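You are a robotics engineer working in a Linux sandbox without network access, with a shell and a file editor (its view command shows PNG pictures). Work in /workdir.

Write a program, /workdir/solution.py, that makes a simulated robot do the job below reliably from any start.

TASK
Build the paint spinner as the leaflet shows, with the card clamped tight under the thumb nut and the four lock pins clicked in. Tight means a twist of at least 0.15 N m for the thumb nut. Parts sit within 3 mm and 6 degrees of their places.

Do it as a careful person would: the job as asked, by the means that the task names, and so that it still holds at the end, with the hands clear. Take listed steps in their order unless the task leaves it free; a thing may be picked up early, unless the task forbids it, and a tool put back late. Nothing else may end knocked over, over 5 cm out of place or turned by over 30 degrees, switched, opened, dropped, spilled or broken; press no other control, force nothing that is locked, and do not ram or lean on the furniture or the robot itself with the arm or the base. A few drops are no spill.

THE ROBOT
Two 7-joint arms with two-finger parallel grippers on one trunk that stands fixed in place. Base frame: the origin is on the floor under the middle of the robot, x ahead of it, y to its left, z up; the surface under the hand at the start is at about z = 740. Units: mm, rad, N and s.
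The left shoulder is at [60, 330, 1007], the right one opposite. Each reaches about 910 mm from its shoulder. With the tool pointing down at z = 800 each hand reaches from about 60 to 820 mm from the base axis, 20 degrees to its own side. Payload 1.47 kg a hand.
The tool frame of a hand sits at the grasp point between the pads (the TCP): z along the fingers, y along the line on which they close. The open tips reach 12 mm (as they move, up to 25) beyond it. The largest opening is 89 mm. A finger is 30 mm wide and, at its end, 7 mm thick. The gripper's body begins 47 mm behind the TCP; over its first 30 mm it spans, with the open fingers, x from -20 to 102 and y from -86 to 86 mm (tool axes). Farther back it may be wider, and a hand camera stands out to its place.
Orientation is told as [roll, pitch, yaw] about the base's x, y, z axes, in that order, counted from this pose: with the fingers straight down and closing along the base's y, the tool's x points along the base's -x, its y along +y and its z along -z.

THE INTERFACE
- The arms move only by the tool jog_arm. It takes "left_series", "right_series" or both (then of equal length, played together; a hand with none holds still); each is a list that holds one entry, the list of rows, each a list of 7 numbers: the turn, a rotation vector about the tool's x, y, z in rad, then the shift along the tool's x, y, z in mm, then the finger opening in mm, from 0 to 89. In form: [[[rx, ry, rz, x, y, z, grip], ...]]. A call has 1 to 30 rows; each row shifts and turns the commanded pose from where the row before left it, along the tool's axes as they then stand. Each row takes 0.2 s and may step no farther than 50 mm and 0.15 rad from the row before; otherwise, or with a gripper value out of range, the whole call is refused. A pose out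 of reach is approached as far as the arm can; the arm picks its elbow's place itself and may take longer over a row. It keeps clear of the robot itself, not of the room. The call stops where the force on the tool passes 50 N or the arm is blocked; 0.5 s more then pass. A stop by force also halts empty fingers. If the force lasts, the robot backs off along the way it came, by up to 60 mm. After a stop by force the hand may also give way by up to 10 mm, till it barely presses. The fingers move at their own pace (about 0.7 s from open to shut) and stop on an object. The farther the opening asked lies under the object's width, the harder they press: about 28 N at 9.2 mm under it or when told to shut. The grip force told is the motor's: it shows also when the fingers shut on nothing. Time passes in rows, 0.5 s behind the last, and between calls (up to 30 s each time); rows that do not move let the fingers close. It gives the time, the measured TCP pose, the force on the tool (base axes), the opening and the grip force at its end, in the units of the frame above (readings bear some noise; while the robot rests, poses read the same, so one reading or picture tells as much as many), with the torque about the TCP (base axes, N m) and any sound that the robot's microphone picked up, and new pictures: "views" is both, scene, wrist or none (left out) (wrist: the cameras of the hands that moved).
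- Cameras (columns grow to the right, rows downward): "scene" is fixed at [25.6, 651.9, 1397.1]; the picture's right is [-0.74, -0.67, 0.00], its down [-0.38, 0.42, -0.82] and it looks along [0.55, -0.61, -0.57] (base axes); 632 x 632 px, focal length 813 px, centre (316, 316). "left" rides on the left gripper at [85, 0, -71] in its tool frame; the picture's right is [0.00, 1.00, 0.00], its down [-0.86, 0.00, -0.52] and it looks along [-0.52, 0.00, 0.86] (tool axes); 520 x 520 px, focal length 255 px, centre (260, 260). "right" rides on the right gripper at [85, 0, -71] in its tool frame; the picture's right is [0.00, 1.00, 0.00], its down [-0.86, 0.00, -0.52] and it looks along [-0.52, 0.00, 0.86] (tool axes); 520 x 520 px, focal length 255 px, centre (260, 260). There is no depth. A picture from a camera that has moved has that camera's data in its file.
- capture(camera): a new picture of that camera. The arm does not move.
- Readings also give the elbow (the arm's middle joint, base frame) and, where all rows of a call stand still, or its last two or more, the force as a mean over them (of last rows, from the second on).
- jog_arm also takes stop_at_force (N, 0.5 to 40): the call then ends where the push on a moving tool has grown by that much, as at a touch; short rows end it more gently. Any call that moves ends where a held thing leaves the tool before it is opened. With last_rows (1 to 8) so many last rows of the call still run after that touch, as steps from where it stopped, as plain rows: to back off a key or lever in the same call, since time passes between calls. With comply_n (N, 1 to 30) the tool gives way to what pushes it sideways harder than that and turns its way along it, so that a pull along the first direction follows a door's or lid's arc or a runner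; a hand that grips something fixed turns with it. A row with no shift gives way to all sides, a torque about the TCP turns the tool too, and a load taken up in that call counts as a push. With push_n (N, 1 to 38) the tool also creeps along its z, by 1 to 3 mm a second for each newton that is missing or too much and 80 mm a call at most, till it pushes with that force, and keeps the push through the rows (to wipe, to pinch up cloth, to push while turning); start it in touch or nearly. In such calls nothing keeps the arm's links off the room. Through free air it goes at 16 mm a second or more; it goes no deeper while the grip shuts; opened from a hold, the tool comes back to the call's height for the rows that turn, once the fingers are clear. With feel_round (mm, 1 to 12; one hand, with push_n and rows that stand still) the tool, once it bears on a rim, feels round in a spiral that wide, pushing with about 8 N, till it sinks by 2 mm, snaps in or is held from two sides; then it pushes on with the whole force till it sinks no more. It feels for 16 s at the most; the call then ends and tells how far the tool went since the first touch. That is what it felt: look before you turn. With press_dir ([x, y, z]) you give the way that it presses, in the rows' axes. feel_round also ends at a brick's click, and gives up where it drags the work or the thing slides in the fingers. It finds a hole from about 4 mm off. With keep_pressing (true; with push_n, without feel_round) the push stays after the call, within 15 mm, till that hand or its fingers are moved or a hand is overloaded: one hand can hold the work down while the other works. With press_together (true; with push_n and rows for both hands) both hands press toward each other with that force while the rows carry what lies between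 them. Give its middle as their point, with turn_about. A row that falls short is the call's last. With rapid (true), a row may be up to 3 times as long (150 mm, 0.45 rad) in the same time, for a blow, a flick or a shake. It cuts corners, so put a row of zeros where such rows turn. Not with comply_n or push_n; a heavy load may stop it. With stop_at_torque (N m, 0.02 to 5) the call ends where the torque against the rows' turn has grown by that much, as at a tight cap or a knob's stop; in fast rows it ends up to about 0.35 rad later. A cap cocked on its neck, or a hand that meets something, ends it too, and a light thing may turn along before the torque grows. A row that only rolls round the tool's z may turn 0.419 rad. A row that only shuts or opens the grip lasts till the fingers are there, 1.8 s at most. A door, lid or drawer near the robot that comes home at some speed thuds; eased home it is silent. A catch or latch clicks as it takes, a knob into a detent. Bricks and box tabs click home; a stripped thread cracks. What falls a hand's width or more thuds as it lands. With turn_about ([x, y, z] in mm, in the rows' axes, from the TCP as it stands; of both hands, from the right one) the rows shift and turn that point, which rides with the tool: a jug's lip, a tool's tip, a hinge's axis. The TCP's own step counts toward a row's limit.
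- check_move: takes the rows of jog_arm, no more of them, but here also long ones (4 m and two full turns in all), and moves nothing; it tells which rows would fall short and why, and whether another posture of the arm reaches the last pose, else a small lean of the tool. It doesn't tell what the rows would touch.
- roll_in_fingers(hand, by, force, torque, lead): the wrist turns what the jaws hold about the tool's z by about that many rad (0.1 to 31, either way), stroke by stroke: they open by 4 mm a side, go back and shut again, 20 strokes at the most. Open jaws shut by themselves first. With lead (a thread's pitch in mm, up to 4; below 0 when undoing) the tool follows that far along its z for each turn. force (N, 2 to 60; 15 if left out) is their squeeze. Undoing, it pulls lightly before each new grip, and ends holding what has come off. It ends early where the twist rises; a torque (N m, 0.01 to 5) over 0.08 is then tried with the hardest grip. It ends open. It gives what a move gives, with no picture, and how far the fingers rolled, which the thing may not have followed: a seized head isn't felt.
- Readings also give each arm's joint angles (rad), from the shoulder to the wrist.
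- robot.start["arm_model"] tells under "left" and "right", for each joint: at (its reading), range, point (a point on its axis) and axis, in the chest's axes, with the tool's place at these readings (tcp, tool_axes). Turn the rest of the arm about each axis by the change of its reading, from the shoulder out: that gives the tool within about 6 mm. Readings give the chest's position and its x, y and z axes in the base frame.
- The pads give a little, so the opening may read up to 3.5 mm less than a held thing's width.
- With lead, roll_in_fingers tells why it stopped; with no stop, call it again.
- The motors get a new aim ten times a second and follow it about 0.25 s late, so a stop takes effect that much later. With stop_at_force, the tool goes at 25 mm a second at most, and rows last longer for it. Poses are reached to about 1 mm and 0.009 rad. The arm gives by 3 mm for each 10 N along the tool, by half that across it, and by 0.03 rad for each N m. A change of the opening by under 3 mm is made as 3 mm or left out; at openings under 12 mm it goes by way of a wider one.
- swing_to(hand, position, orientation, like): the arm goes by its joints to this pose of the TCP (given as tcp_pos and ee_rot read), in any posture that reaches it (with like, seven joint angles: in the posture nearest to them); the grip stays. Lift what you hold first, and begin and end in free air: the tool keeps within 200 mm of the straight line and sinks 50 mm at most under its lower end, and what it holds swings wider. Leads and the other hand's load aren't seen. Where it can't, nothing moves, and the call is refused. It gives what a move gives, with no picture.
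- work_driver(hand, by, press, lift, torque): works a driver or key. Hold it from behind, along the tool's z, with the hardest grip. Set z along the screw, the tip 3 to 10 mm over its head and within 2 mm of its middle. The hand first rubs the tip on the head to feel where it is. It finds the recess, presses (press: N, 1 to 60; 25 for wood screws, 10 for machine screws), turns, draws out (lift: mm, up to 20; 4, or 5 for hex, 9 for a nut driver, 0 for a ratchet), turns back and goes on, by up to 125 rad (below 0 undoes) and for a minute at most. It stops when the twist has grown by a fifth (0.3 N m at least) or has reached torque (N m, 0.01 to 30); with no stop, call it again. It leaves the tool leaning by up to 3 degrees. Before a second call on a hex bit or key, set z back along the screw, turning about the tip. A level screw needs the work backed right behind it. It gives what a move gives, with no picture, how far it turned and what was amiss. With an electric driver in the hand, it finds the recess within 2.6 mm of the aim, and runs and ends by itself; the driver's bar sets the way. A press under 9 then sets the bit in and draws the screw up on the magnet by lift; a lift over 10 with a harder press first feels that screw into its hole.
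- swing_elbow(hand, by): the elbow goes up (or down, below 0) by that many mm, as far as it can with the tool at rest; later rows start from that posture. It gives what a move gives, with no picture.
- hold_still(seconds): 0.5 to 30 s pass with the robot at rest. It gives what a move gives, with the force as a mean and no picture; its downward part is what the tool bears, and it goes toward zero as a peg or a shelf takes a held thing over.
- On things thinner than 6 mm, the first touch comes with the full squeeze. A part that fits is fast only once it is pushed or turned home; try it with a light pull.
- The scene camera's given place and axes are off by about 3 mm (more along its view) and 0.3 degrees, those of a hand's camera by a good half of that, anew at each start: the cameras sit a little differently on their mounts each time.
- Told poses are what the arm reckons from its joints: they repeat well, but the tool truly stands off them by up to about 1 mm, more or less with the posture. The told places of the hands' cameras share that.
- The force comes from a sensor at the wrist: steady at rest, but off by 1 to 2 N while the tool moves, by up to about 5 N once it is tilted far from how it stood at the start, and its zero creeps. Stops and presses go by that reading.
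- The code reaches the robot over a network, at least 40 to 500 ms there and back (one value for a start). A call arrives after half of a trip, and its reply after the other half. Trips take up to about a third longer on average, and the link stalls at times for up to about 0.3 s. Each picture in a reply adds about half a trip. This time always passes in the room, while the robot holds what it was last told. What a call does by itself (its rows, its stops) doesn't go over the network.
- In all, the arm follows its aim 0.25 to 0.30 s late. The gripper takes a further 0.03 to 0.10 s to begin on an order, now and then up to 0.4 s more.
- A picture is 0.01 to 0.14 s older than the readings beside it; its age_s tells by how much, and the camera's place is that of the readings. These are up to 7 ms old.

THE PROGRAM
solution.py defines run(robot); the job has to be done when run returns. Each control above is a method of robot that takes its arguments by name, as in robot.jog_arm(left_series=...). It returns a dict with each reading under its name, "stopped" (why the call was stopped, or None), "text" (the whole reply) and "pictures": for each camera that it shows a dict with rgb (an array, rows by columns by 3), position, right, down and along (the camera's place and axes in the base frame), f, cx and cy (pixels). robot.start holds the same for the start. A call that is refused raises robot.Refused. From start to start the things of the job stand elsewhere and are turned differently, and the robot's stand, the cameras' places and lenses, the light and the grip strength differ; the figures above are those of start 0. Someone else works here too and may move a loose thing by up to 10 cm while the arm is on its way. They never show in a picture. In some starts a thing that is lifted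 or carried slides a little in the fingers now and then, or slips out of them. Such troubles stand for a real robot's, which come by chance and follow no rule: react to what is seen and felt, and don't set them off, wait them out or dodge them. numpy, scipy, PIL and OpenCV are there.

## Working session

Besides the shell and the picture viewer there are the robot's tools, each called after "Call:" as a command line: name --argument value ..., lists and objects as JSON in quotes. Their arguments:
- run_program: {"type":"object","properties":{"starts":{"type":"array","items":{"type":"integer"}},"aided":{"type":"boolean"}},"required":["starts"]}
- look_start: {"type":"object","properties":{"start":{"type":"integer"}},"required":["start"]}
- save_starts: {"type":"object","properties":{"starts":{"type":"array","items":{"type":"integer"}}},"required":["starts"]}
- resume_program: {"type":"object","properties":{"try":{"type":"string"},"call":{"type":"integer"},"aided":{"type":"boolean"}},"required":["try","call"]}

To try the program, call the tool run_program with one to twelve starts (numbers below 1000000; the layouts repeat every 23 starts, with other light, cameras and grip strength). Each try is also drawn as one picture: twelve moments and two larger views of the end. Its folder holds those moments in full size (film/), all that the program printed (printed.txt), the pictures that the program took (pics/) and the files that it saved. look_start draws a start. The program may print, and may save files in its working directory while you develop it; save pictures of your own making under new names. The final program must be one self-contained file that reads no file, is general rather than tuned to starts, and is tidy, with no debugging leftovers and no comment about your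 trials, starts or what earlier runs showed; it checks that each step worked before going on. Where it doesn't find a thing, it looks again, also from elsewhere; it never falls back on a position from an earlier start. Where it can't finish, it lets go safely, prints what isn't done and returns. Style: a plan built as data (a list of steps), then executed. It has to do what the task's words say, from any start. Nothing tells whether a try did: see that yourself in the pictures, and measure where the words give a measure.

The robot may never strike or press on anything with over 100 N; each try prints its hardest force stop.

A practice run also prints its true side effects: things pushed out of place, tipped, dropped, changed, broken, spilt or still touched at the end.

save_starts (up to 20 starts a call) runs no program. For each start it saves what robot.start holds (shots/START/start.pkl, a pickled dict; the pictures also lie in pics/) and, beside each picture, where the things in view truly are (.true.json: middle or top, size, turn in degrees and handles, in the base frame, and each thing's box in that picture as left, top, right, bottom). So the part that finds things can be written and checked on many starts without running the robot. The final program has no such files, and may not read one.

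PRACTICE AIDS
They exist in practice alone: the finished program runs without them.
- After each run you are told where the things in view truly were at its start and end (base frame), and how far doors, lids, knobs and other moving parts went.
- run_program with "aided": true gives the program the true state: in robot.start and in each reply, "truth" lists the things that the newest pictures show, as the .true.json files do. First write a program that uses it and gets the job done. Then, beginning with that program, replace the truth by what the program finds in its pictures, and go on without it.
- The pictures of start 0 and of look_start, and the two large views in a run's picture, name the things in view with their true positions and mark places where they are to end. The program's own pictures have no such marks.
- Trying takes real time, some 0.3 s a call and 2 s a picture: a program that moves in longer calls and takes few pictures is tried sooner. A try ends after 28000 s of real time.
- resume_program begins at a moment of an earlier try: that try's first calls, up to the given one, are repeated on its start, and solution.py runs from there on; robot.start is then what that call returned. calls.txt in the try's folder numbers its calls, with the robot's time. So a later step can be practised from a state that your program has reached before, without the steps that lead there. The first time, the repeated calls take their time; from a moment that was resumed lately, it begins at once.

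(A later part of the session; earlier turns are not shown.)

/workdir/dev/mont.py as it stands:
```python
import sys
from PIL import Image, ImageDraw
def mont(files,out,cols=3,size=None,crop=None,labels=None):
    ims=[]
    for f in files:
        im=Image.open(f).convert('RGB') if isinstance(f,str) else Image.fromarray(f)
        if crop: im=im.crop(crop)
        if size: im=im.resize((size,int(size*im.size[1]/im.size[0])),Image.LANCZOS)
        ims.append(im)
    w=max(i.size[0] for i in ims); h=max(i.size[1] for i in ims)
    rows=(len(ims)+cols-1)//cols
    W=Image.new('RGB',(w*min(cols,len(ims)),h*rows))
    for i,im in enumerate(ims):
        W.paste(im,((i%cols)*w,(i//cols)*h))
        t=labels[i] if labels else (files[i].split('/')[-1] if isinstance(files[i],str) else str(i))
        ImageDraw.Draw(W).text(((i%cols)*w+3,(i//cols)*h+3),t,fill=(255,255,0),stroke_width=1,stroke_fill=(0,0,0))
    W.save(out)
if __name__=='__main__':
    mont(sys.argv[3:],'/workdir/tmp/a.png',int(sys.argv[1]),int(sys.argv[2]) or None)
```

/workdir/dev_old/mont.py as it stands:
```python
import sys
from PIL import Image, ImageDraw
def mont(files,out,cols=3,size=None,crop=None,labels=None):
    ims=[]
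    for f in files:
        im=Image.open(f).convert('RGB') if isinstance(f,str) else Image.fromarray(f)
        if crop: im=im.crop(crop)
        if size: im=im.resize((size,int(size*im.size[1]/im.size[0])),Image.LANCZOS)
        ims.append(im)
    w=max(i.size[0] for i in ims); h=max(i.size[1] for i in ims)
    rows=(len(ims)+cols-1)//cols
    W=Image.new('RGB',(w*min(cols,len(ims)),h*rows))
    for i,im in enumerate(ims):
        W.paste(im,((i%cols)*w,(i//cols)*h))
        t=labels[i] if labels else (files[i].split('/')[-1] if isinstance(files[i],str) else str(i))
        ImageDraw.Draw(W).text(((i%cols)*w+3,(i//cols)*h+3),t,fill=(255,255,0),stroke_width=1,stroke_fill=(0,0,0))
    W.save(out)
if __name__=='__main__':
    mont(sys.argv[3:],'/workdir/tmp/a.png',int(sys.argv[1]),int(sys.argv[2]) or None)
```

```bash
cd /workdir; cat dev/p7_build.py
```

```text
# ---------------------------------------------------------------- building the spinner

SITE_RADIUS = 105.0
THREAD_LEAD, NUT_DOWN = 1.5, 62.2
STROKE = 5.4
TIGHT, TIGHT_ENOUGH = 0.2, 0.175
OFF_WALL = 8.0
HARDEST_PUSH = 44.0
HAND_OVER = vec(490, 0, 915)
LUGS = {"far left": rad(45), "far right": rad(-45), "near left": rad(135), "near right": rad(-135)}
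OPPOSITE = dict(zip(LUGS, reversed(LUGS)))


def card_grasps(hands, card):
    """Flat grasps with one finger under the card's edge where it stands out from its rest."""
    part, dip, stances = PARTS["card"], rad(34), []
    for hand, toward, sign in itertools.product(hands, COMPASS, (1, -1)):
        rot, way = flat_axes(toward, dip, sign), heading(toward)
        edge = card.p - 51.5 * way - UP
        p = (edge + rot[:, 2] * (15.5 - tip_reach(part.opening)) +
             (math.sin(dip) * way + math.cos(dip) * UP) * part.opening / 2)
        stances.append(Stance(hand, p, rot, part.opening, 15 * hand.outward * way[1], -22 * way))
    return stances


def brake_stances(hands, card):
    """Flat poses in which a shut fingertip bears on the card near its edge."""
    dip, stances = rad(16), []
    for hand, toward, sign in itertools.product(hands, COMPASS, (1, -1)):
        rot, way = flat_axes(toward, dip, sign), heading(toward)
        p = (card.p + 1.2 * UP - 44.5 * way - rot[:, 2] * tip_reach(0) +
             (math.sin(dip) * way + math.cos(dip) * UP) * 6.5)
        if hand.outward * way[1] < -0.5:
            stances.append(Stance(hand, p, rot, 0, 15 * hand.outward * way[1], 12 * UP - 30 * way))
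    return stances


class Builder(Worker):
    """The steps of the job."""

    def __init__(self, robot):
        super().__init__(robot)
        self.site = None

    def seat_of(self, kind, turned=0.0):
        """A part where it belongs on the spinner."""
        tub = self.bench.part("tub") or self.bench.part("base")
        middle = tub if kind == "collar" else self.bench.part("base")
        return Thing(kind, vec(*middle.p[:2], TABLE + PARTS[kind].seat), spin(tub.yaw + turned))

    def watch_spinner(self, hand):
        """Looks at the spinner, and at the load if there is one."""
        other = hand.other
        view = hand.look().behind([gripper_at(other.p, other.rot, other.opening)], grow=4)
        if hand.load:
            self.check_load(hand, view)
        if not self.bench.follow_spinner(view):
            raise Trouble("the spinner is not to be seen")
        return view

    def confirm(self, view, goal):
        """Checks that a view shows a part at its goal, and counts it to the spinner."""
        seen = fit([view], goal, (3, 3, 2, 0.03, 0.03, 0.05), (8, 5, 3, 2, 2))
        if seen.quality < 0.35:
            raise Trouble(f"the {goal.kind} is not to be seen on the spinner")
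        if length(seen.p - goal.p) > 2.8 or angle_between(seen.rot, goal.rot) > rad(4):
            self.bench.things.append(seen)
            raise Trouble(f"the {goal.kind} does not sit right")
        level = fit([view], goal.at(vec(*seen.p[:2], goal.p[2])), reaches=(3, 2, 2))
        self.bench.built.append(level)

    # ---- getting ready

    def survey(self):
        for hand in self.hands:
            hand.move(*outlook(hand, *OUTLOOKS[0]))
        views = []
        for hand in self.hands:
            hand.align_camera([outlook(hand, 640, y, 1020, 28) for y in (340, 260)])
            for place in OUTLOOKS[::-1]:
                hand.move(*outlook(hand, *place))
                views.append(hand.look())
        self.bench.low, self.bench.high = table_extent(views)
        leaflet = find_leaflet(views, self.bench.on_table)
        if leaflet is None:
            raise Trouble("the leaflet is not to be seen")
        self.bench.things = [leaflet]
        self.bench.review(views)
        for kind in ("pin holder", "card", "base"):
            self.find(kind)

    def choose_site(self):
        """Picks a place for the spinner that both hands reach and that needs little clearing."""
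        sites = []
        for x, y in itertools.product(range(440, 700, 10), range(-100, 101, 10)):
            p = vec(x, y, TABLE)
            stretch = max(hand.chain.stretch(p + vec(65, 65 * hand.outward, 100), FINGERS_DOWN)
                          for hand in self.hands)
            gaps = [(thing.kind, distance_to(thing, p)) for thing in self.bench.things]
            if stretch > FULL_STRETCH or not self.bench.on_table(p - 70) or any(
                    gap < (100 if kind in ("card", "leaflet") else 65)
                    for kind, gap in gaps if kind not in MOVABLE):
                continue
            crowd = sum(gap < SITE_RADIUS for kind, gap in gaps if kind in MOVABLE and kind != "base")
            sites.append((20 * crowd + 0.1 * abs(y) + 250 * max(0.0, stretch - 0.9), p))
        if not sites:
            raise Trouble("there is no room to build")
        self.site = min(sites, key=lambda site: site[0])[1]

    def clear_site(self, but=()):
        base = self.bench.part("base")
        site = base.p if base else self.site
        self.keep_free = [Thing("site", site, shape=Shape("dark", [prism(circle(125), 0, 90)]))]
        for thing in sorted(self.bench.things, key=lambda thing: -thing.shape.whole.top):
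            if (thing.kind in MOVABLE and thing.kind not in but and thing in self.bench.things
                    and distance_to(thing, site) < SITE_RADIUS - (12 if base else 0)):
                self.set_aside(thing)

    # ---- the parts, bottom up

    def place_base(self):
        self.clear_site(but=["base"])
        hand = self.take(self.find("base"))
        base = self.set_down(hand, placings(hand, "base", self.site, step=QUARTER))
        self.sight(hand, base)
        if base.distance(self.site) > 8:
            raise Trouble("the base is not on its place")
        self.bench.things.remove(base)
        self.bench.built.append(base)

    def seat(self, kind):
        """Puts a part that is held from above on the spinner."""
        if kind == "tub":
            self.clear_site(but=["tub"])
        part, hand = PARTS[kind], self.take(self.find(kind))
        goal = self.seat_of(kind)
        stance = choose(placings(hand, kind, goal.p, goal.yaw, step=goal.shape.period or rad(15), lift=60),
                        self.bench.relief(self.bench.things))
        if not stance:
            raise Trouble(f"the {hand.side} hand can't bring the {kind} to the spinner")
        turned = stance.goal.yaw - goal.yaw
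        aside = 2 * level_part(stance.goal.p - stance.p) if goal.shape.period else np.zeros(3)
        self.travel(hand, stance.p + aside + (part.entry + 45) * UP, stance.rot)
        self.watch_spinner(hand)
        p, rot = hand.pose_for(self.seat_of(kind, turned))
        self.travel(hand, p + (part.entry + 45) * UP, rot)
        hand.move(p + (part.entry + 8) * UP, pace=15.0)
        self.check_load(hand, hand.look())
        self.lower_in(hand, self.seat_of(kind, turned), part.entry, min(3.5, part.entry / 2))
        self.let_go(hand, 45 * UP)
        view = hand.look() if goal.shape.period else self.watch_spinner(hand)
        self.confirm(view, self.seat_of(kind, turned))

    def take_card(self, hand):
        card = self.find("card")
        self.park(hand.other)
        hand.grip = 0.0
        self.travel(hand, card.p + vec(-85, 0, 75), tool_axes(0.0, rad(25)))
        self.sight(hand, card)
        stance = self.make_way(card_grasps([hand], card), but=[card, *self.bench.of("card rest")])
        hand.grip = stance.opening
        self.travel(hand, stance.p + stance.way_in + 12 * UP, stance.rot)
        hand.move(stance.p + stance.way_in, pace=4.0, stop_at_force=4.0)
        hand.settle(stance.p + stance.way_in, stance.rot)
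        if card.distance(fit([hand.look()], card, reaches=(12, 6, 3, 2)).p) > 5:
            raise Moved("the card is not where it was")
        hand.move(stance.p, pace=3.0, stop_at_force=3.0)
        hand.set_grip(0)
        start, rot = hand.aim, hand.aim_rot
        level = unit(np.cross(rot[:, 2], UP))
        hand.play([(start + 28 * t * UP, turn(level * rad(16) * t) @ rot) for t in np.linspace(0.1, 1, 10)])
        hand.move(hand.aim + 40 * UP, turn(level * rad(8)) @ hand.aim_rot)
        hand.load, hand.load_width = card_in_fingers(rot), 0.0
        self.bench.things.remove(card)

    def place_card(self):
        """One hand threads the card on the stud while the other's camera guides it."""
        hand = next((hand for hand in self.hands if hand.load), None)
        if hand is None:
            card = self.find("card")
            hand = self.make_way(card_grasps(self.hands, card), but=[card, *self.bench.of("card rest")]).hand
            self.take_card(hand)
        viewer, goal = hand.other, self.seat_of("card")
        stances = []
        for toward, sign in itertools.product(COMPASS, (1, -1)):
            rot = flat_axes(toward, rad(10), sign)
            if rot[2] @ hand.load.rot[:, 2] > 0 and hand.outward * math.sin(toward) < -0.5:
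                stances.append(Stance(hand, goal.p - rot @ hand.load.p, rot, 13,
                                      15 * hand.outward * math.sin(toward), 40 * UP))
        stance = self.make_way(stances, but=self.bench.built)
        way = unit(level_part(stance.rot[:, 2]))
        rot = tool_axes(azimuth_of(-way), rad(25))
        viewer.grip = 0.0
        self.travel(viewer, vec(*goal.p[:2], TABLE + 240) + 45 * way - rot @ viewer.mount, rot)
        self.travel(hand, stance.p - 110 * way + 45 * UP, stance.rot)
        view = self.watch_spinner(viewer)
        platter = fit([view.behind([hand.held()])], self.bench.part("platter"))
        goal.p[:2] = platter.p[:2]
        hand.move(goal.p - stance.rot @ hand.load.p + 45 * UP)
        for _ in range(2):
            hand.settle(goal.p - stance.rot @ hand.load.p + 26 * UP, stance.rot)
            view = viewer.look().behind([gripper_at(hand.p, hand.rot, 0)], grow=5)
            seen = fit([view], hand.held(), (6, 6, 3, 0.05, 0.05, 0.05), (16, 8, 4, 2, 2))
            if seen.quality < 0.4:
                hand.load = None
                raise Trouble("the card is not in the fingers")
            hand.hold(seen)
        self.lower_in(hand, goal.at(goal.p + 6 * UP, stance.rot @ hand.load.rot), 13.0, 8.0, force=2.0)
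        self.let_go(hand, -30 * way)
        hand.shift(-20 * way + 40 * UP)
        self.confirm(viewer.look(), goal)

    def watch_nut(self, hand):
        """Measures the nut on the stud, and gives it."""
        view, nut = self.watch_spinner(hand), self.bench.part("nut")
        seen = fit([view], nut, (2, 2, 8, 0, 0, 0), (12, 6, 3, 2))
        if seen.quality < 0.35:
            raise Trouble("the nut is not to be seen on the stud")
        nut.p = seen.p
        return nut

    def tighten_nut(self):
        """One hand keeps the platter from spinning while the other screws the nut down."""
        brake = self.make_way(brake_stances(self.hands, self.bench.part("card")), but=self.bench.built)
        holder, turner = brake.hand, brake.hand.other
        self.park(holder)
        turner.grip = 40.0
        self.travel(turner, self.bench.part("nut").p + 60 * UP, tool_axes(0.0))
        nut = self.watch_nut(turner)
        brake = self.make_way(brake_stances([holder], self.bench.part("card")), but=self.bench.built)
        holder.grip = 0.0
        self.travel(holder, brake.p + brake.way_in, brake.rot)
        holder.move(brake.p + 5 * UP, pace=6.0, stop_at_force=4.0)
        self.run_down(turner, brake, nut)
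        twist = 0.0
        for push in (9.0, 12.0, 15.0):
            if twist < TIGHT:
                twist = max(twist, self.pull_tight(turner, brake, nut, push))
        holder.shift(brake.way_in)
        turner.shift(45 * UP)
        self.park(holder)
        if self.watch_nut(turner).p[2] > TABLE + NUT_DOWN + 2.5 or twist < TIGHT_ENOUGH:
            raise Trouble("the nut is not tight")

    @staticmethod
    def grip_nut(turner, brake, nut):
        """Takes hold of the nut, then sets the brake lightly on the card."""
        if abs(turner.set_grip(0) - PARTS["nut"].width) > 2.5:
            raise Trouble("the fingers missed the nut")
        brake.hand.shift(-10 * UP, pace=1.0, stop_at_force=2.0)

    def run_down(self, turner, brake, nut):
        """Turns the nut stroke by stroke till it bears on the card."""
        sense = np.sign(turner.chain.axes[6] @ turner.chain.tool[:, 2])
        turner.roll(-sense * turner.joints[6] - STROKE / 2)
        home = turner.aim_rot
        for _ in range(16):
            turner.settle(nut.p + (3 + tip_reach(32)) * UP, home, within=0.5)
            self.grip_nut(turner, brake, nut)
            brake.hand.shift(-2 * UP)
            sink = min(THREAD_LEAD * STROKE / (2 * math.pi), nut.p[2] - TABLE - NUT_DOWN)
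            stopped = turner.roll(STROKE, sink, stop_at_torque=0.08)
            turned = rotvec_of(home.T @ turner.rot)[2] % (2 * math.pi) if stopped else STROKE
            nut.p[2] -= sink * turned / STROKE
            brake.hand.move(brake.p + 5 * UP)
            turner.set_grip(40)
            turner.roll(-turned)
            if stopped:
                return

    def pull_tight(self, turner, brake, nut, push):
        """Turns the nut on in small steps against a firm brake; gives the twist that it reached."""
        sense = np.sign(turner.chain.axes[6] @ turner.chain.tool[:, 2])
        across = wrap(azimuth_of(turner.aim_rot[:, 1]) - azimuth_of(brake.rot[:, 2]) - 0.25, math.pi)
        turner.roll(wrap(across + sense * turner.joints[6], math.pi) - sense * turner.joints[6])
        middle = nut.p + (3 + tip_reach(32)) * UP
        turner.settle(middle, turner.aim_rot)
        turner.rest(1.0)
        slack = turner.read("wrist_torque")[2]
        self.grip_nut(turner, brake, nut)
        turner.shift(-3 * UP)
        brake.hand.press(push)
        twists = [0.0]
        while len(twists) < 14 and min(twists[-2:]) < TIGHT:
            turner.roll(0.08 if twists[-1] < 0.11 else 0.05)
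            turner.rest()
            twists.append(turner.read("wrist_torque")[2] - slack)
        brake.hand.move(brake.p + 8 * UP)
        turner.settle(middle, turner.aim_rot)
        turner.set_grip(40)
        return max(map(min, twists, twists[1:]))

    # ---- the lock pins

    def hole(self, lug):
        """A lug's hole, and the tool axes with which fingers fit beside the collar's wall there."""
        collar = self.bench.part("collar")
        azimuth = LUGS[lug] + wrap(collar.yaw, QUARTER)
        spared = np.clip(np.clip(azimuth, -2.05, 2.05) - azimuth, -0.3, 0.3)
        return (vec(*collar.p[:2], TABLE + PARTS["pin"].seat) + HOLE_RADIUS * heading(azimuth),
                tool_axes(azimuth + spared))

    def pin_in(self, lug):
        hole = self.hole(lug)[0]
        return next((thing for thing in self.bench.built
                     if thing.kind == "pin" and thing.distance(hole) < 10), None)

    def fetch_pin(self, hand):
        """Takes a pin by its shank, first bringing one into the hand's reach if need be."""
        self.find("pin")
        for ways, hands in ((shank_grasps, [hand]), (grasps, self.hands)):
            stances = {stance: pin for pin in self.bench.of("pin") for stance in ways(hands, pin)}
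            stance = choose(stances, self.bench.relief([t for t in self.bench.all() if t.kind != "pin"]))
            if stance and ways is shank_grasps:
                return self.take(stances[stance], shank_grasps, [hand])
            if stance:
                return self.take(self.set_aside(stances[stance], for_hand=hand), shank_grasps, [hand])
        raise Trouble("no hand can get at a pin")

    def pass_pin(self, giver):
        """Hands a pin over, so that the other hand holds it by its head, shank ahead."""
        taker = giver.other
        rot = tool_axes(np.sign(giver.load.rot[0, 0]) * giver.outward * QUARTER, rad(45), -giver.outward * QUARTER)
        self.travel(giver, HAND_OVER - rot @ giver.load.p, rot)
        self.check_load(giver, giver.look())
        pin = giver.held()

        def pose(back=0.0, aside=0.0):
            rot = tool_axes(0.0, rad(45), giver.outward * QUARTER)
            rot = turn_between(rot[:, 2], pin.rot[:, 0]) @ rot
            return pin.p + rot @ vec(OFF_WALL - aside, 0, -2.3 - tip_reach(13) - back), rot

        taker.grip = 26.0
        self.travel(taker, *pose(35, 70))
        views = [taker.look()]
        taker.move(*pose(25))
        views.append(taker.look())
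        pin = fit(views, pin, (4, 4, 4, 0.03, 0.03, 0.03), (12, 6, 3, 2, 2))
        if pin.quality < 0.35:
            raise Trouble("the pin is not to be seen in the other hand")
        taker.move(*pose(12), pace=8.0)
        if taker.move(*pose(), pace=3.0, stop_at_force=4.0):
            raise Trouble("the fingers met something at the pin")
        taker.settle(*pose())
        taker.hold(pin)
        if abs(taker.set_grip(0) - 13) > 2.5:
            taker.load = None
            taker.set_grip(26)
            taker.move(*pose(35))
            raise Trouble("the fingers missed the pin's head")
        taker.load_width = taker.opening
        self.let_go(giver)
        self.park(giver)

    def touch_lug(self, hand, lug):
        """Sets shut fingertips on a lug, or on the pin in it, ready to push."""
        hole, rot = self.hole(lug)
        offset = OFF_WALL * rot[:, 0] + tip_reach(0) * UP
        hand.grip = 22.0
        if not hand.is_at(hole + offset + 40 * UP, rot, within=15):
            self.travel(hand, hole + offset + 40 * UP, rot)
        view, pin = self.watch_spinner(hand), self.pin_in(lug)
        top = self.hole(lug)[0]
        if pin:
            seen = fit([view], pin, (1, 1, 2, 0.02, 0.02, 0), (8, 5, 3, 2, 2))
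            if seen.quality < 0.3:
                self.bench.built.remove(pin)
                raise Trouble(f"the {lug} pin is not in its hole")
            top = vec(*top[:2], pin.p[2] + PIN_HEAD)
        hand.set_grip(0)
        hand.settle(top + offset + 3 * UP, rot)
        push = Push(hand)
        if not hand.shift(-8 * UP, pace=0.5, stop_at_force=1.5):
            raise Trouble(f"the fingers missed the {lug} lug")
        return push

    def bear_down(self, push, brace, force, lowest):
        """Pushes till a force, a height or a snap, the brace keeping the tub from tipping; then eases off."""
        for _ in range(30):
            now = push.force[2]
            if now > force or push.hand.p[2] < lowest:
                break
            reply = self.rig.move_together({push.hand: push.aim_for(now + (4 if 1 < now < 38 else 2.5)),
                                            brace.hand: brace.aim_for(0.5 * now + 2.5)})
            if reply["stopped"] or "snap" in reply["text"]:
                break
        self.rig.move_together({each.hand: (each.hand.p, each.rot) for each in (push, brace)})

    def stand_pin(self, hand, lug):
        """Starts the pin that a hand holds in a lug's hole; gives the brace on the opposite lug."""
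        def pose():
            hole, rot = self.hole(lug)
            axes = rot @ hand.load.rot
            return hand.pose_for(Thing("pin", hole, turn_between(axes[:, 0], -UP) @ axes))

        p, rot = pose()
        self.travel(hand, p + 55 * UP, rot)
        brace = self.touch_lug(hand.other, OPPOSITE[lug])
        self.watch_spinner(hand)
        hand.move(pose()[0] + 20 * UP, pace=12.0)
        self.watch_spinner(hand)
        p, rot = pose()
        for along, across in FEELING_ROUND:
            hand.settle(p + rot @ vec(along, across, 0) + (PIN_SHANK + 2) * UP, rot)
            push = Push(hand)
            self.bear_down(push, brace, 15.0, p[2] + 5.5)
            self.feel_load(hand)
            if hand.p[2] < p[2] + PIN_SHANK - 2:
                self.bench.built.append(self.let_go(hand, 30 * UP))
                return brace
            hand.shift(4 * UP, pace=2.0)
        raise Trouble("the pin does not go in")

    def lock(self, lug):
        """Puts a pin in a lug and presses it till it clicks."""
        hand = self.hands[SIDES.index(lug.split()[1])]
        if self.pin_in(lug):
            brace = self.touch_lug(hand.other, OPPOSITE[lug])
        else:
            if not hand.load:
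                self.pass_pin(self.fetch_pin(hand.other))
            brace = self.stand_pin(hand, lug)
        push = self.touch_lug(hand, lug)
        pin, home = self.pin_in(lug), self.hole(lug)[0][2]
        self.bear_down(push, brace, HARDEST_PUSH, home + PIN_HEAD + tip_reach(0) - 1.5)
        pin.p[2] = max(home, hand.p[2] - tip_reach(0) - PIN_HEAD)
        for each in self.hands:
            each.shift(40 * UP)
        if pin.p[2] > home + 1.8:
            raise Trouble("the pin has not clicked in")

    # ---- after troubles, and at the end

    def recover(self):
        """Frees the hands after a step went wrong; what can't be put down as it lay stays in them."""
        self.in_the_works = []
        for hand in self.hands:
            hand.take_over()
            if hand.load and hand.opening < hand.load_width - 3:
                hand.load = None
            if not hand.load and hand.opening > hand.grip + 2:
                hand.set_grip(min(hand.opening + 10, WIDE_OPEN))
        for hand in self.hands:
            if hand.load and hand.load.rot[2, 2] < -0.5:
                self.park(hand.other)
                self.put_aside(hand)
            if hand.twisted and not hand.load and self.site is not None:
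                self.park(hand)

    def give_up(self):
        """Puts down what the hands hold and takes them away, as far as that works."""
        loaded = [hand for hand in self.hands if hand.load]
        for action, arguments in (Builder.recover, ()), *((Builder.lay_down, (hand,)) for hand in loaded), (Builder.withdraw, ()):
            try:
                action(self, *arguments)
            except Trouble as trouble:
                print(trouble)

    def withdraw(self):
        for hand in self.hands:
            self.park(hand)


def card_in_fingers(rot):
    """The card in the tool frame after a flat grasp with these tool axes."""
    up = vec(0, np.sign(rot[2, 1]), 0)
    return Thing("card", vec(0, 0, 60) - 0.6 * up, turn_between(UP, up))


# ---------------------------------------------------------------- the plan

Step = namedtuple("Step", "name action arguments")
PLAN = [
    Step("look over the table", Builder.survey, ()),
    Step("choose a place to build", Builder.choose_site, ()),
    Step("stand the base there", Builder.place_base, ()),
    Step("put the drip tub on the boss", Builder.seat, ("tub",)),
    Step("put the bearing on the spindle", Builder.seat, ("bearing",)),
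    Step("put the platter on the bearing", Builder.seat, ("platter",)),
    Step("put the card on the stud", Builder.place_card, ()),
    Step("put the thumb nut on the stud", Builder.seat, ("nut",)),
    Step("tighten the thumb nut", Builder.tighten_nut, ()),
    Step("put the splash collar on the tub", Builder.seat, ("collar",)),
    *(Step(f"click a pin into the {lug} lug", Builder.lock, (lug,)) for lug in LUGS),
    Step("take the hands away", Builder.withdraw, ()),
]
ATTEMPTS = 5


def carry_out(builder, step):
    """Does a step, trying again after troubles; tells whether it worked."""
    for _ in range(ATTEMPTS):
        try:
            builder.recover()
            step.action(builder, *step.arguments)
            return True
        except Trouble as trouble:
            print(f"{step.name}: {trouble}")
    return False


def run(robot):
    builder = Builder(robot)
    for index, step in enumerate(PLAN):
        if not carry_out(builder, step):
            builder.give_up()
            print("Not done:", "; ".join(step.name for step in PLAN[index:]))
            return
    print("The paint spinner is built.")
```

```bash
cd /workdir; cat dev/harness.py dev/mk.py dev/off.py dev/ov.py dev/t_slide.py dev/tt.sh dev/ed.py; cat tmp/z.py; ls runs
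```

```text
# ================= DEV HARNESS =================
import pickle, base64, zlib, traceback, time as _time
np.set_printoptions(precision=2, suppress=True, linewidth=200)
_T=open('trace.txt','w'); _LOG=[]; _N=[0]; _TRUTH={}; _B=[None]; _STATES={}
_NAMES={'spinner base':'base','drip tub':'tub','thrust bearing':'bearing','spinner platter':'platter','spin card':'card','thumb nut':'nut','splash collar':'collar','lock pin':'pin'}
def tr(*a): print(*a,file=_T); _T.flush()
def _pk(t): return None if t is None else (t.kind,t.p.copy(),t.rot.copy(),t.quality)
def _un(d):
    if d is None: return None
    t=Thing(d[0],d[1],d[2]); t.quality=d[3]; return t
_call=Rig.call
def _call2(s,name,**k):
    r=_call(s,name,**k); _N[0]+=1
    new={}
    for t in r.get('truth') or []: new.setdefault(_NAMES.get(t['name'],t['name']),[]).append(t)
    _TRUTH.update(new)
    extra=[l for l in r['text'].split('\n') if l and not l.startswith(('left_','right_','time_s','chest','left joints','right joints','pictures'))]
    if name not in('capture','hold_still'):
        for h in s.hands:
            if h.side+'_series' in k or k.get('hand')==h.side:
                fr=[f.name for f in traceback.extract_stack()[:-1] if f.name not in('jog','_call2','play','<module>','run','carry_out','_carry','_run_code','move')][-3:]
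                tr('   %d %.0fs %s %s p%s w%.1f F%s T%s q%s'%(_N[0],s.reading['time_s'],h.side[0],'>'.join(fr),h.p,h.opening,h.read('force'),h.read('wrist_torque'),np.round(h.joints,1)),' | '.join(extra).replace('the force on the tool changed by as much as was asked','F').replace("the commanded pose now lies on the row's line, as far along as the tool got",'')[:120])
    return r
Rig.call=_call2
_look=Hand.look
def _look2(h):
    v=_look(h); v.tag=len(_LOG)
    _LOG.append(dict(call=_N[0],side=h.side,eye=v.eye,axes=v.axes,f=v.f,centre=v.centre,hand=(h.p,h.rot,h.opening),fits=[],truth=h.rig.reading.get('truth'),by=[f.name for f in traceback.extract_stack()[:-1]][-2:]))
    tr('  look #%d call %d %s q%s'%(v.tag,_N[0],h.side,h.joints))
    return v
Hand.look=_look2
def _err(t):
    c=_TRUTH.get(t.kind)
    if not c: return ''
    c=min(c,key=lambda c:length(t.p[:2]-c['centre'][:2]))
    m=t.p-0.65*t.rot[:,0] if t.kind=='pin' else t.p+t.rot[:,2]*t.shape.whole.top/2
    return ' err %s tilt%s'%(np.round(m-c['centre'],1),c['tilt'])+(' dyaw %.1f'%math.degrees(wrap(t.yaw-rad(c['yaw']),t.shape.period)) if t.shape.period else '')
_fit=fit
def fit(views,guess,*a,**k):
    t=_fit(views,guess,*a,**k); by=[f.name for f in traceback.extract_stack()[:-1] if f.name!='<listcomp>'][-2:]
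    if by[-1] not in('search','find_leaflet') and t.kind in SHAPES:
        for v in views:
            if hasattr(v,'tag'): _LOG[v.tag]['fits'].append((_pk(t),_pk(guess),zlib.compress(np.packbits(v.hidden).tobytes()),by[-1]))
        if by[0]!='measure_around': tr('     fit %s %s p%s moved %s turned %.1f tilt %.1f q%.2f%s'%(by[-1],t.kind,t.p,t.p-guess.p,math.degrees(angle_between(t.rot,guess.rot)),math.degrees(t.tilt),t.quality,_err(t)))
    return t
def _state(b):
    return dict(call=_N[0],things=[_pk(t) for t in b.bench.things],built=[_pk(t) for t in b.bench.built],low=b.bench.low,high=b.bench.high,site=b.site,
        hands=[dict(mount=h.mount,grip=h.grip,load=_pk(h.load),load_width=h.load_width,aim=h.aim,aim_rot=h.aim_rot) for h in b.hands],start=b._start)
_carry_out=carry_out
def carry_out(b,step):
    i=PLAN.index(step)
    if i<FIRST: return True
    if i>LAST: return True
    _STATES[i]=_state(b); t0=_time.time()
    tr('== STEP %d %s (call %d)'%(i,step.name,_N[0]))
    ok=_carry_out(b,step)
    tr('== end %d ok=%s call %d t=%.0f real %.0f'%(i,ok,_N[0],b.rig.reading['time_s'],_time.time()-t0))
    _STATES[i+1]=_state(b)
    if i==0:
        for t in b.bench.things: tr('   thing',t.kind,t.p,'yaw %.0f q%.2f'%(math.degrees(t.yaw),t.quality),_err(t))
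    if i==1: tr('   site',b.site)
    return ok
_print=print
def print(*a,**k):
    if 'file' not in k: _print('[%d]'%_N[0],' '.join(map(str,a))[:90]); _print('!!',*a,file=_T)
    else: _print(*a,**k)
_Builder_init=Builder.__init__
def _init(b,robot):
    S=pickle.loads(zlib.decompress(base64.b64decode(STATE))) if STATE else None
    if S:
        class R:
            def __getattr__(s,n): return getattr(robot,n)
        r=R(); r.start={**S['start'],**robot.start,'pictures':S['start']['pictures']}; _Builder_init(b,r); b._start=S['start']; _N[0]=S['call']
        b.bench.things=[_un(t) for t in S['things']]; b.bench.built=[_un(t) for t in S['built']]; b.bench.low,b.bench.high,b.site=S['low'],S['high'],S['site']
        for h,d in zip(b.hands,S['hands']): h.__dict__.update(d); h.load=_un(d['load'])
        if b.site is not None: b.keep_free=[Thing("site",b.site,shape=Shape("dark",[prism(circle(125),0,90)]))]
    else:
        _Builder_init(b,robot); s=robot.start
        b._start={**{k:s[k] for k in('arm_model','chest position','chest axes')},'pictures':{h:{'position':list(s['pictures'][h]['position'])} for h in SIDES}}
    _B[0]=b
Builder.__init__=_init
_run=run
def run(robot):
    try:
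        _run(robot)
        if 'experiment' in globals(): experiment(_B[0])
    except Exception: _print(traceback.format_exc()[-900:]); tr(traceback.format_exc())
    finally:
        pickle.dump(dict(log=_LOG,states=_STATES),open('log.pkl','wb'))
        _print('calls',_N[0],'time',_B[0].rig.reading['time_s'])

_rest=Hand.rest
def _rest2(h,seconds=0.5):
    r=_rest(h,seconds)
    if traceback.extract_stack()[-2].name=='pull_tight':
        tr('      twist',h.read('wrist_torque'),'holder',h.other.read('force'),h.other.p)
    return r
Hand.rest=_rest2
#!/usr/bin/env python3
"""mk.py [--final] [--last N] [--resume RUN STEP] [--exp file]"""
import sys,pickle,base64,zlib,glob,ast
a=sys.argv[1:]; D='/workdir/dev/'
src=''.join(open(f).read() for f in sorted(glob.glob(D+'p[0-9]_*.py')))
if '--final' not in a:
    first,last,state=0,99,''
    if '--last' in a: last=int(a[a.index('--last')+1])
    if '--resume' in a:
        i=a.index('--resume'); first=int(a[i+2]); S=pickle.load(open(f'/workdir/runs/{a[i+1]}/log.pkl','rb'))['states'][first]
        state=base64.b64encode(zlib.compress(pickle.dumps(S))).decode(); print('resume',a[i+1],'call',S['call'])
    src+=f'\nFIRST,LAST,STATE={first},{last},{state!r}\n'+open(D+'harness.py').read()
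    if '--exp' in a: src+=open(D+a[a.index('--exp')+1]).read()
ast.parse(src); open('/workdir/solution.py','w').write(src); print(len(src.split('\n')),'lines')
"""offline builder from a saved state"""
import sys,pickle; sys.path.insert(0,'/workdir/dev')
from ds import *
ns=src('p1_motion','p2_hand','p3_shapes','p4_vision','p5_bench','p6_handling','p7_build'); globals().update(ns)
def _un(d):
    if d is None: return None
    t=Thing(d[0],d[1],d[2]); t.quality=d[3]; return t
def offline(run,step):
    S=pickle.load(open(f'/workdir/runs/{run}/log.pkl','rb'))['states'][step]
    class R: pass
    r=R(); r.start=dict(S['start'])
    for side,h in zip(SIDES,S['hands']):
        r.start[side+'_tcp_pos']=h['aim']; r.start[side+'_ee_rot']=Rotation.from_matrix(h['aim_rot']@FINGERS_DOWN).as_euler('xyz'); r.start[side+'_grip_width']=h['grip']
    b=Builder(r)
    b.bench.things=[_un(t) for t in S['things']]; b.bench.built=[_un(t) for t in S['built']]; b.bench.low,b.bench.high,b.site=S['low'],S['high'],S['site']
    for h,d in zip(b.hands,S['hands']):
        h.__dict__.update(d); h.load=_un(d['load']); b.rig.reading[h.side+'_joint angles']=h.chain.posture(h.aim,h.aim_rot)[0]
    return b
#!/usr/bin/env python3
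"""ov.py RUN cols size look[:fit|:full] ...  -> tmp/a.png"""
import sys,zlib,glob; sys.path.insert(0,'/workdir/dev')
from ds import *
from mont import mont
from PIL import Image
ns=src('p1_motion','p3_shapes','p4_vision'); globals().update(ns)
def load(run): return pickle.load(open(f'/workdir/runs/{run}/log.pkl','rb'))['log']
def picfile(run,e):
    fs=sorted(glob.glob(f'/workdir/runs/{run}/pics/*_{e["side"]}.png'),key=lambda f:int(f.split('/')[-1].split('_')[0]))
    L=[l for l in load(run) if l['side']==e['side']]
    k=[l['call'] for l in L].index(e['call'])
    return fs[len(fs)-len(L)+k]
def getview(run,e,hid=None):
    rgb=np.array(Image.open(picfile(run,e)).convert('RGB'))
    v=View(dict(rgb=rgb,f=e['f'],cx=e['centre'][0]+.5,cy=e['centre'][1]+.5),e['eye'],e['axes'])
    if hid is not None: v.hidden=np.unpackbits(np.frombuffer(zlib.decompress(hid),np.uint8))[:520*520].reshape(520,520)>0
    else: v.hidden[435:]=True; v=v.behind([gripper_at(*e['hand'],True)],3)
    return v
def un(d): t=Thing(d[0],d[1],d[2]); t.quality=d[3]; return t
if __name__=='__main__':
    run=sys.argv[1]; cols,size=int(sys.argv[2]),int(sys.argv[3]); ims=[];lab=[]
    for a in sys.argv[4:]:
        if '/' in a: run,a=a.split('/')
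        L=load(run); k,_,f=a.partition(':'); e=L[int(k)]
        if f=='full' or not e['fits']:
            ims.append(cv2.resize(getview(run,e).rgb.astype(np.uint8),(size,size),interpolation=cv2.INTER_AREA)); lab.append(a); continue
        for t,g,hid,by in ([e['fits'][int(f)]] if f else e['fits']):
            ims.append(overlay(ns,getview(run,e,hid),[un(t)],size,pad=25)); lab.append(f'{k} {by} {t[0]} {t[3]:.2f}')
    mont(ims,'/workdir/tmp/a.png',cols,labels=lab)
import sys; sys.path.insert(0,'/workdir/dev')
from ov import *
pat=sys.argv[1]
for name,d in logs(pat):
    out=[]
    for i,e in enumerate(d['log']):
        fs=[f for f in e['fits'] if f[3] in('<genexpr>','check_load')]
        if not fs or not e['truth']: continue
        g=un(fs[0][1]); c=[t for t in e['truth'] if NAMES.get(t['name'])==g.kind]
        if not c: continue
        c=min(c,key=lambda c:length(g.p-c['centre']))
        def err(t):
            m=t.p-0.65*t.rot[:,0] if t.kind=='pin' else t.p+t.rot[:,2]*t.shape.whole.top/2
            return np.round((m-c['centre'])@e['hand'][1],1)
        out.append('  #%d %s tilt%d guess%s'%(i,g.kind,c['tilt'],err(g))+''.join(' fit%s q%.2f t%.0f'%(err(un(f[0])),f[0][3],math.degrees(angle_between(f[0][2],g.rot))) for f in fs))
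    print(name); print('\n'.join(out))
#!/bin/bash
# tt.sh RUN from-pattern to-pattern [width]
awk "/$2/,/$3/" /workdir/runs/$1/trace.txt | sed 's/T\[[^]]*\]//;s/_run_module_as_main>//;s/  */ /g' | cut -c1-${4:-150}
def sub(f,a,b):
    f='/workdir/dev/'+f; s=open(f).read(); assert s.count(a)==1,(f,a,s.count(a)); open(f,'w').write(s.replace(a,b))
def between(f,a,b,new):
    f='/workdir/dev/'+f; s=open(f).read(); assert s.count(a)==1,(f,a,s.count(a)); i=s.index(a); j=s.index(b,i) if b else len(s); open(f,'w').write(s[:i]+new+s[j:])
P1,P2,P3,P4,P5,P6,P7='p1_motion.py p2_hand.py p3_shapes.py p4_vision.py p5_bench.py p6_handling.py p7_build.py'.split()
import sys; sys.path.insert(0,'/workdir/dev')
from off import *
b=offline('030_start6',2); print(b.bench.low,b.bench.high)
for t in b.bench.things:
    if t.kind in MOVABLE:
        s=choose(grasps(b.hands,t),b.bench.relief(b.bench.all([t])))
        print(t.kind,t.p,'%.0f'%distance_to(t,b.site),s and (s.hand.side,s.p))
b=offline('030_start4',1); print(b.bench.low,b.bench.high)
h=b.hands[0]
for z in (84,100,140,170): print(z,[round(h.chain.stretch(vec(x+63,63,740+z),FINGERS_DOWN),3) for x in (620,630,640,650)])
003_start2
004_start0
005_start0
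006_start0
007_start0
008_start0
009_start0
010_start0
011_start0
012_start0
013_start0
014_start0
015_start0
016_start0
016_start1
016_start10
016_start11
016_start2
016_start3
016_start4
016_start5
016_start6
016_start7
016_start8
016_start9
017_start2
017_start3
017_start5
017_start7
018_start0
019_start0
019_start13
019_start3
019_start8
020_start13
021_start0
022_start13
023_start3
024_start3
025_start3
026_start3
027_start3
028_start3
029_start3
030_start0
030_start1
030_start2
030_start4
030_start5
030_start6
```

```bash
cd /workdir; ls runs/030_start6 runs/030_start6/film; ls shots; cat runs/030_start1/printed.txt; python3 dev/t_slide.py '030_start[01]' | cut -c1-170
```

```text
runs/030_start6:
calls.txt
film
film.png
log.pkl
pics
printed.txt
solution.py
trace.txt

runs/030_start6/film:
00_0s.png
01_6s.png
02_6s.png
03_11s.png
04_17s.png
05_22s.png
06_22s.png
07_28s.png
08_33s.png
09_38s.png
10_38s.png
11_43s.png
0
1
10
11
12
13
14
15
16
17
18
19
2
20
21
22
3
4
5
6
7
8
9
[33] stand the base there: the bearing is not where it was
[267] put the thumb nut on the stud: the nut does not go in
[300] put the thumb nut on the stud: the nut does not sit right
[306] put the thumb nut on the stud: the nut is not where it was
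[356] put the thumb nut on the stud: the nut is not to be seen
[407] put the thumb nut on the stud: the nut is not to be seen
[409] Not done: put the thumb nut on the stud; tighten the thumb nut; put the splash collar on t
calls 409 time 551.7
030_start0
  #6 base tilt0 guess[0.5 0.3 0.1] fit[ 0.7  0.2 -0.4] q0.97 t0 fit[ 0.9  0.2 -0.7] q0.98 t1
  #9 tub tilt0 guess[-0.5  1.   0. ] fit[-0.6  0.6 -0.1] q0.57 t0 fit[-0.6  0.2 -0.5] q0.63 t1
  #10 tub tilt0 guess[-0.3  0.1 -0.7] fit[-0.2  0.1 -0.6] q0.59 t0 fit[-0.4 -0.  -0.1] q0.61 t1
  #13 bearing tilt0 guess[0.3 0.4 0.2] fit[-0.3  0.4  0.2] q0.81 t0 fit[ 0.8  0.3 -0.8] q0.80 t3
  #14 bearing tilt0 guess[-0.2  1.  -0.3] fit[-0.5  0.9 -0.3] q0.84 t0 fit[ 1.   0.9 -1.7] q0.85 t0
  #17 platter tilt0 guess[ 0.2  0.3 -0.1] fit[ 0.1 -0.  -0.6] q0.86 t0 fit[ 0.3 -0.  -1. ] q0.90 t0
  #18 platter tilt0 guess[-0.8 -0.1 -0.6] fit[-0.1  0.1 -0.7] q0.85 t0 fit[-0.2  0.1 -0.8] q0.86 t1
  #27 nut tilt0 guess[ 0.9  0.5 -0.2] fit[-0.1  0.6 -0.3] q0.30 t0 fit[-2.3  0.6  5.8] q0.49 t19
  #28 nut tilt19 guess[-2.3  0.7  5.8] fit[-2.2  0.7  5.8] q0.41 t0 fit[-3.   0.7  6.5] q0.41 t0
  #30 nut tilt0 guess[0.3 0.2 0.6] fit[-0.7  0.1  0.6] q0.29 t0 fit[-2.8  0.3  6.1] q0.43 t20
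  #31 nut tilt0 guess[1.  0.2 0.2] fit[-0.1  0.1  0.2] q0.30 t0 fit[-2.4  0.2  6.2] q0.38 t19
  #36 collar tilt0 guess[0.3 0.4 0.3] fit[0.5 1.  0. ] q0.81 t0 fit[0.6 1.  0. ] q0.80 t0
  #37 collar tilt0 guess[0.6 0.8 0.3] fit[0.7 1.2 0.2] q0.86 t0 fit[ 0.9  1.3 -0. ] q0.85 t0
  #40 pin tilt45 guess[-0.8 -0.3  0.7] fit[-1.  -0.2  0.6] q1.00 t0 fit[ 0.2 -0.3 -1.3] q1.00 t2
  #44 pin tilt1 guess[-0.2  0.6 -1.5] fit[ 0.4  0.2 -1.5] q0.96 t0 fit[ 0.6  0.3 -1.7] q0.96 t0
  #45 pin tilt1 guess[ 0.9  0.  -1.9] fit[ 0.7 -0.  -1.9] q0.96 t0 fit[ 2.  -0.1 -3.2] q0.96 t1
  #48 pin tilt45 guess[-1.   0.7  0.1] fit[-0.   0.5  0.1] q0.93 t0 fit[ 1.8  0.5 -3.2] q1.00 t1
  #52 pin tilt0 guess[ 0.9 -0.  -0.5] fit[ 1.  -0.  -0.5] q1.00 t0 fit[ 1.4 -0.1 -0.8] q1.00 t1
  #53 pin tilt0 guess[ 1.4  0.3 -0.3] fit[ 1.4  0.3 -0.3] q0.92 t0 fit[ 2.8  0.3 -1.7] q0.92 t0
  #56 pin tilt90 guess[0.1 0.2 0.6] fit[-0.1  0.3  0.6] q1.00 t0 fit[ 1.   0.4 -0.6] q1.00 t0
  #58 pin tilt45 guess[-0.7  1.   0.1] fit[-1.   0.9  0. ] q1.00 t0 fit[ 0.1  0.9 -1.7] q1.00 t2
  #62 pin tilt1 guess[ 0.1  0.3 -1.5] fit[ 0.6  0.  -1.5] q0.96 t0 fit[ 1.7 -0.1 -2.5] q0.96 t0
  #63 pin tilt1 guess[ 0.5  0.4 -1. ] fit[ 0.5  0.2 -1. ] q0.92 t0 fit[ 1.8  0.1 -2.4] q0.92 t0
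  #66 pin tilt90 guess[-0.6  0.3  0.1] fit[-0.6  0.3  0.1] q0.91 t0 fit[ 2.7  0.3 -3.2] q0.94 t1
  #68 pin tilt45 guess[-0.6  0.   0.1] fit[-0.6  0.   0.1] q0.00 t0 fit[-0.6  0.   0.1] q0.00 t0
  #72 pin tilt1 guess[ 0.6 -0.1 -1.4] fit[ 1.3 -0.2 -1.4] q1.00 t0 fit[ 0.8 -0.2 -0.9] q1.00 t0
  #73 pin tilt1 guess[ 1.3 -0.4 -2.1] fit[ 1.3 -0.4 -2.1] q0.95 t0 fit[ 1.7 -0.4 -2.5] q0.91 t1
030_start1
  #7 bearing tilt0 guess[-0.1 -0.3 -0.1] fit[-0.2 -0.3 -0.1] q0.80 t0 fit[ 0.4 -0.3  0. ] q0.88 t3
  #9 base tilt0 guess[ 0.9 -0.3 -4.5] fit[ 1.3 -1.  -4.2] q0.57 t0 fit[ 0.7 -0.3 -1.1] q0.91 t0
  #12 tub tilt0 guess[-0.3  1.  -0.3] fit[ 0.2  0.1 -0.4] q0.57 t0 fit[0.3 0.6 0.1] q0.60 t1
  #13 tub tilt0 guess[-0.2  0.3 -0.7] fit[-0.2  0.2 -1. ] q0.58 t0 fit[-0.1  0.5 -1.5] q0.61 t1
  #16 bearing tilt0 guess[ 0.5 -0.2 -0. ] fit[-0.2 -0.4 -0. ] q0.80 t0 fit[ 1.2 -0.3 -1.5] q0.82 t0
  #17 bearing tilt0 guess[-0.9 -0.5 -0.5] fit[-1.2 -0.5 -0.6] q0.86 t0 fit[-0.2 -0.5 -1.7] q0.90 t0
  #20 platter tilt1 guess[0.5 0.3 0.6] fit[0.3 0.4 0.1] q0.75 t0 fit[ 0.4  0.3 -0.2] q0.74 t0
  #21 platter tilt1 guess[-0.1  1.  -6. ] fit[ 2.1  1.4 -5.9] q0.33 t0 fit[ 0.8  1.3 -0.3] q0.87 t0
  #30 nut tilt0 guess[-0.1 -0.3 -2.5] fit[ 0.3 -0.3 -2.4] q0.29 t0 fit[-1.4 -0.3  4.7] q0.40 t23
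  #31 nut tilt0 guess[ 0.1  0.3 -2.1] fit[ 0.8  0.3 -2.1] q0.33 t0 fit[-1.7  0.3  5.8] q0.41 t22
  #32 nut tilt5 guess[-0.3 -0.7 -3.5] fit[ 1.7 -0.4 -3.4] q0.46 t0 fit[-1.2 -0.6  0.6] q0.49 t0
  #34 nut tilt0 guess[0.9 0.2 0.3] fit[-0.6  0.2  0.2] q0.23 t0 fit[-2.1  0.2  5.7] q0.46 t20
  #35 nut tilt20 guess[-2.6 -0.1  6.3] fit[-2.8 -0.1  6.3] q0.35 t0 fit[-3.  -0.1  6.5] q0.39 t0
```

View /workdir/start0/pics/000_scene.png

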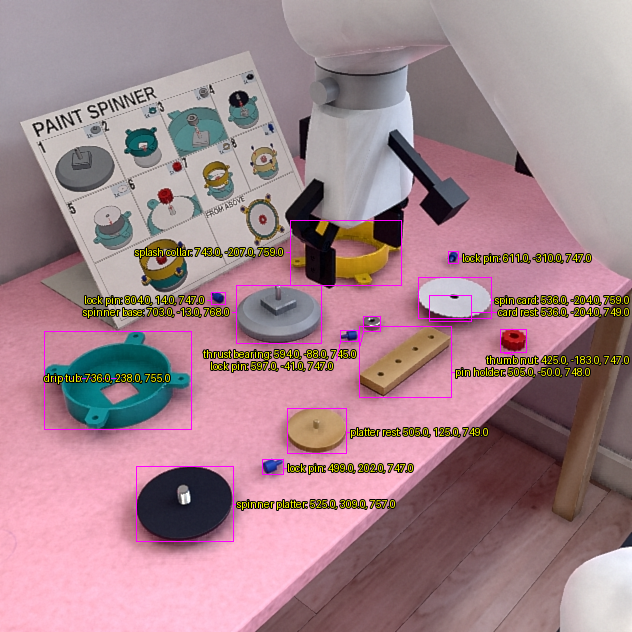

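```bash
cd /workdir; cat dev/ds.py; python3 dev/ov.py 030_start1 4 300 30:0 30:1 31:0 32:0 030_start0/27:0 30:0 030_start2/27:0 030_start5/27:0; grep -n "check_load\|genexpr" runs/030_start2/trace.txt | grep nut | cut -c1-150; grep -n "check_load\|genexpr" runs/030_start5/trace.txt | grep nut | cut -c1-150
```

```text
import pickle,glob,sys,os
import numpy as np
np.set_printoptions(precision=2,suppress=True,linewidth=170)
NAMES={'spinner base':'base','drip tub':'tub','thrust bearing':'bearing','spinner platter':'platter','spin card':'card','thumb nut':'nut','splash collar':'collar','lock pin':'pin','pin holder':'pin holder','platter rest':'platter rest','card rest':'card rest'}
def logs(pat='016_start*'):
    for d in sorted(glob.glob('/workdir/runs/'+pat),key=lambda s:(s.split('_')[0],int(s.split('start')[-1]))):
        yield os.path.basename(d),pickle.load(open(d+'/log.pkl','rb'))
def src(*parts):
    ns={}
    for p in parts: exec(compile(open(f'/workdir/dev/{p}.py').read(),p,'exec'),ns)
    return ns
def overlay(ns,view,things,zoom=4,pad=14,reach=3,gamma=0.7):
    cv2=ns['cv2']; uv=np.vstack([view.pixels(t.corners()) for t in things]); n=len(view.rgb)
    x0,y0=np.clip(uv.min(0)-pad,0,n-20).astype(int); x1,y1=np.clip(uv.max(0)+pad,20,n).astype(int)
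    if zoom>20: zoom=zoom/max(x1-x0,y1-y0)
    im=view.rgb.copy(); im[view.hidden]=im[view.hidden]*0.75+(0,0,40); im=(255*(np.clip(im[y0:y1,x0:x1],0,255)/255)**gamma).astype(np.uint8)
    im=cv2.resize(im,None,fx=zoom,fy=zoom,interpolation=cv2.INTER_CUBIC)
    for t in things:
        P,N=view.outline(t)
        if not len(P): continue
        m=view.edges(P,N,t.shape.colour,reach); a=view.pixels(P)
        for p,nn,d in zip(a,N,m):
            q=((p+0.5-(x0,y0))*zoom-0.5)
            cv2.circle(im,tuple(np.round(q).astype(int)),1,(255,0,0) if np.isnan(d) else (0,255,0),-1)
            if not np.isnan(d): cv2.line(im,tuple(np.round(q).astype(int)),tuple(np.round(q+nn*d*zoom*3).astype(int)),(0,0,0),1)
    return im
216:     fit <genexpr> nut p[587.53  -0.09 863.41] moved [-0.34 -0.24  0.01] turned 0.0 tilt 0.1 q0.29 err [-0.5 -0.1 -0.3] tilt0
217:     fit <genexpr> nut p[587.33  -0.25 857.34] moved [-0.55 -0.4  -6.06] turned 18.2 tilt 18.2 q0.39 err [-2.6 -1.4 -6.8] tilt0
222:     fit <genexpr> nut p[588.07  -0.08 826.8 ] moved [-0.2  -0.23  0.01] turned 0.0 tilt 0.1 q0.31 err [ 0.1 -0.1  0.1] tilt0
223:     fit <genexpr> nut p[587.42  -0.36 820.23] moved [-0.85 -0.52 -6.57] turned 17.3 tilt 17.3 q0.44 err [-2.4 -1.5 -6.9] tilt0
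214:     fit <genexpr> nut p[536.35   1.21 863.24] moved [-1.86 -0.88  0.04] turned 0.0 tilt 0.1 q0.39 err [-0.6 -1.8 -0.5] tilt0
215:     fit <genexpr> nut p[537.36   1.37 857.29] moved [-0.85 -0.72 -5.9 ] turned 21.6 tilt 21.5 q0.44 err [-1.9 -3.  -7. ] tilt0
221:     fit <genexpr> nut p[537.84   1.18 826.63] moved [ 0.09  0.17 -0.  ] turned 0.0 tilt 0.1 q0.35 err [-1.1 -1.8 -0.1] tilt0
222:     fit <genexpr> nut p[537.61   0.83 819.19] moved [-0.14 -0.19 -7.45] turned 19.6 tilt 19.4 q0.43 err [-3.5 -3.4 -8. ] tilt0
```

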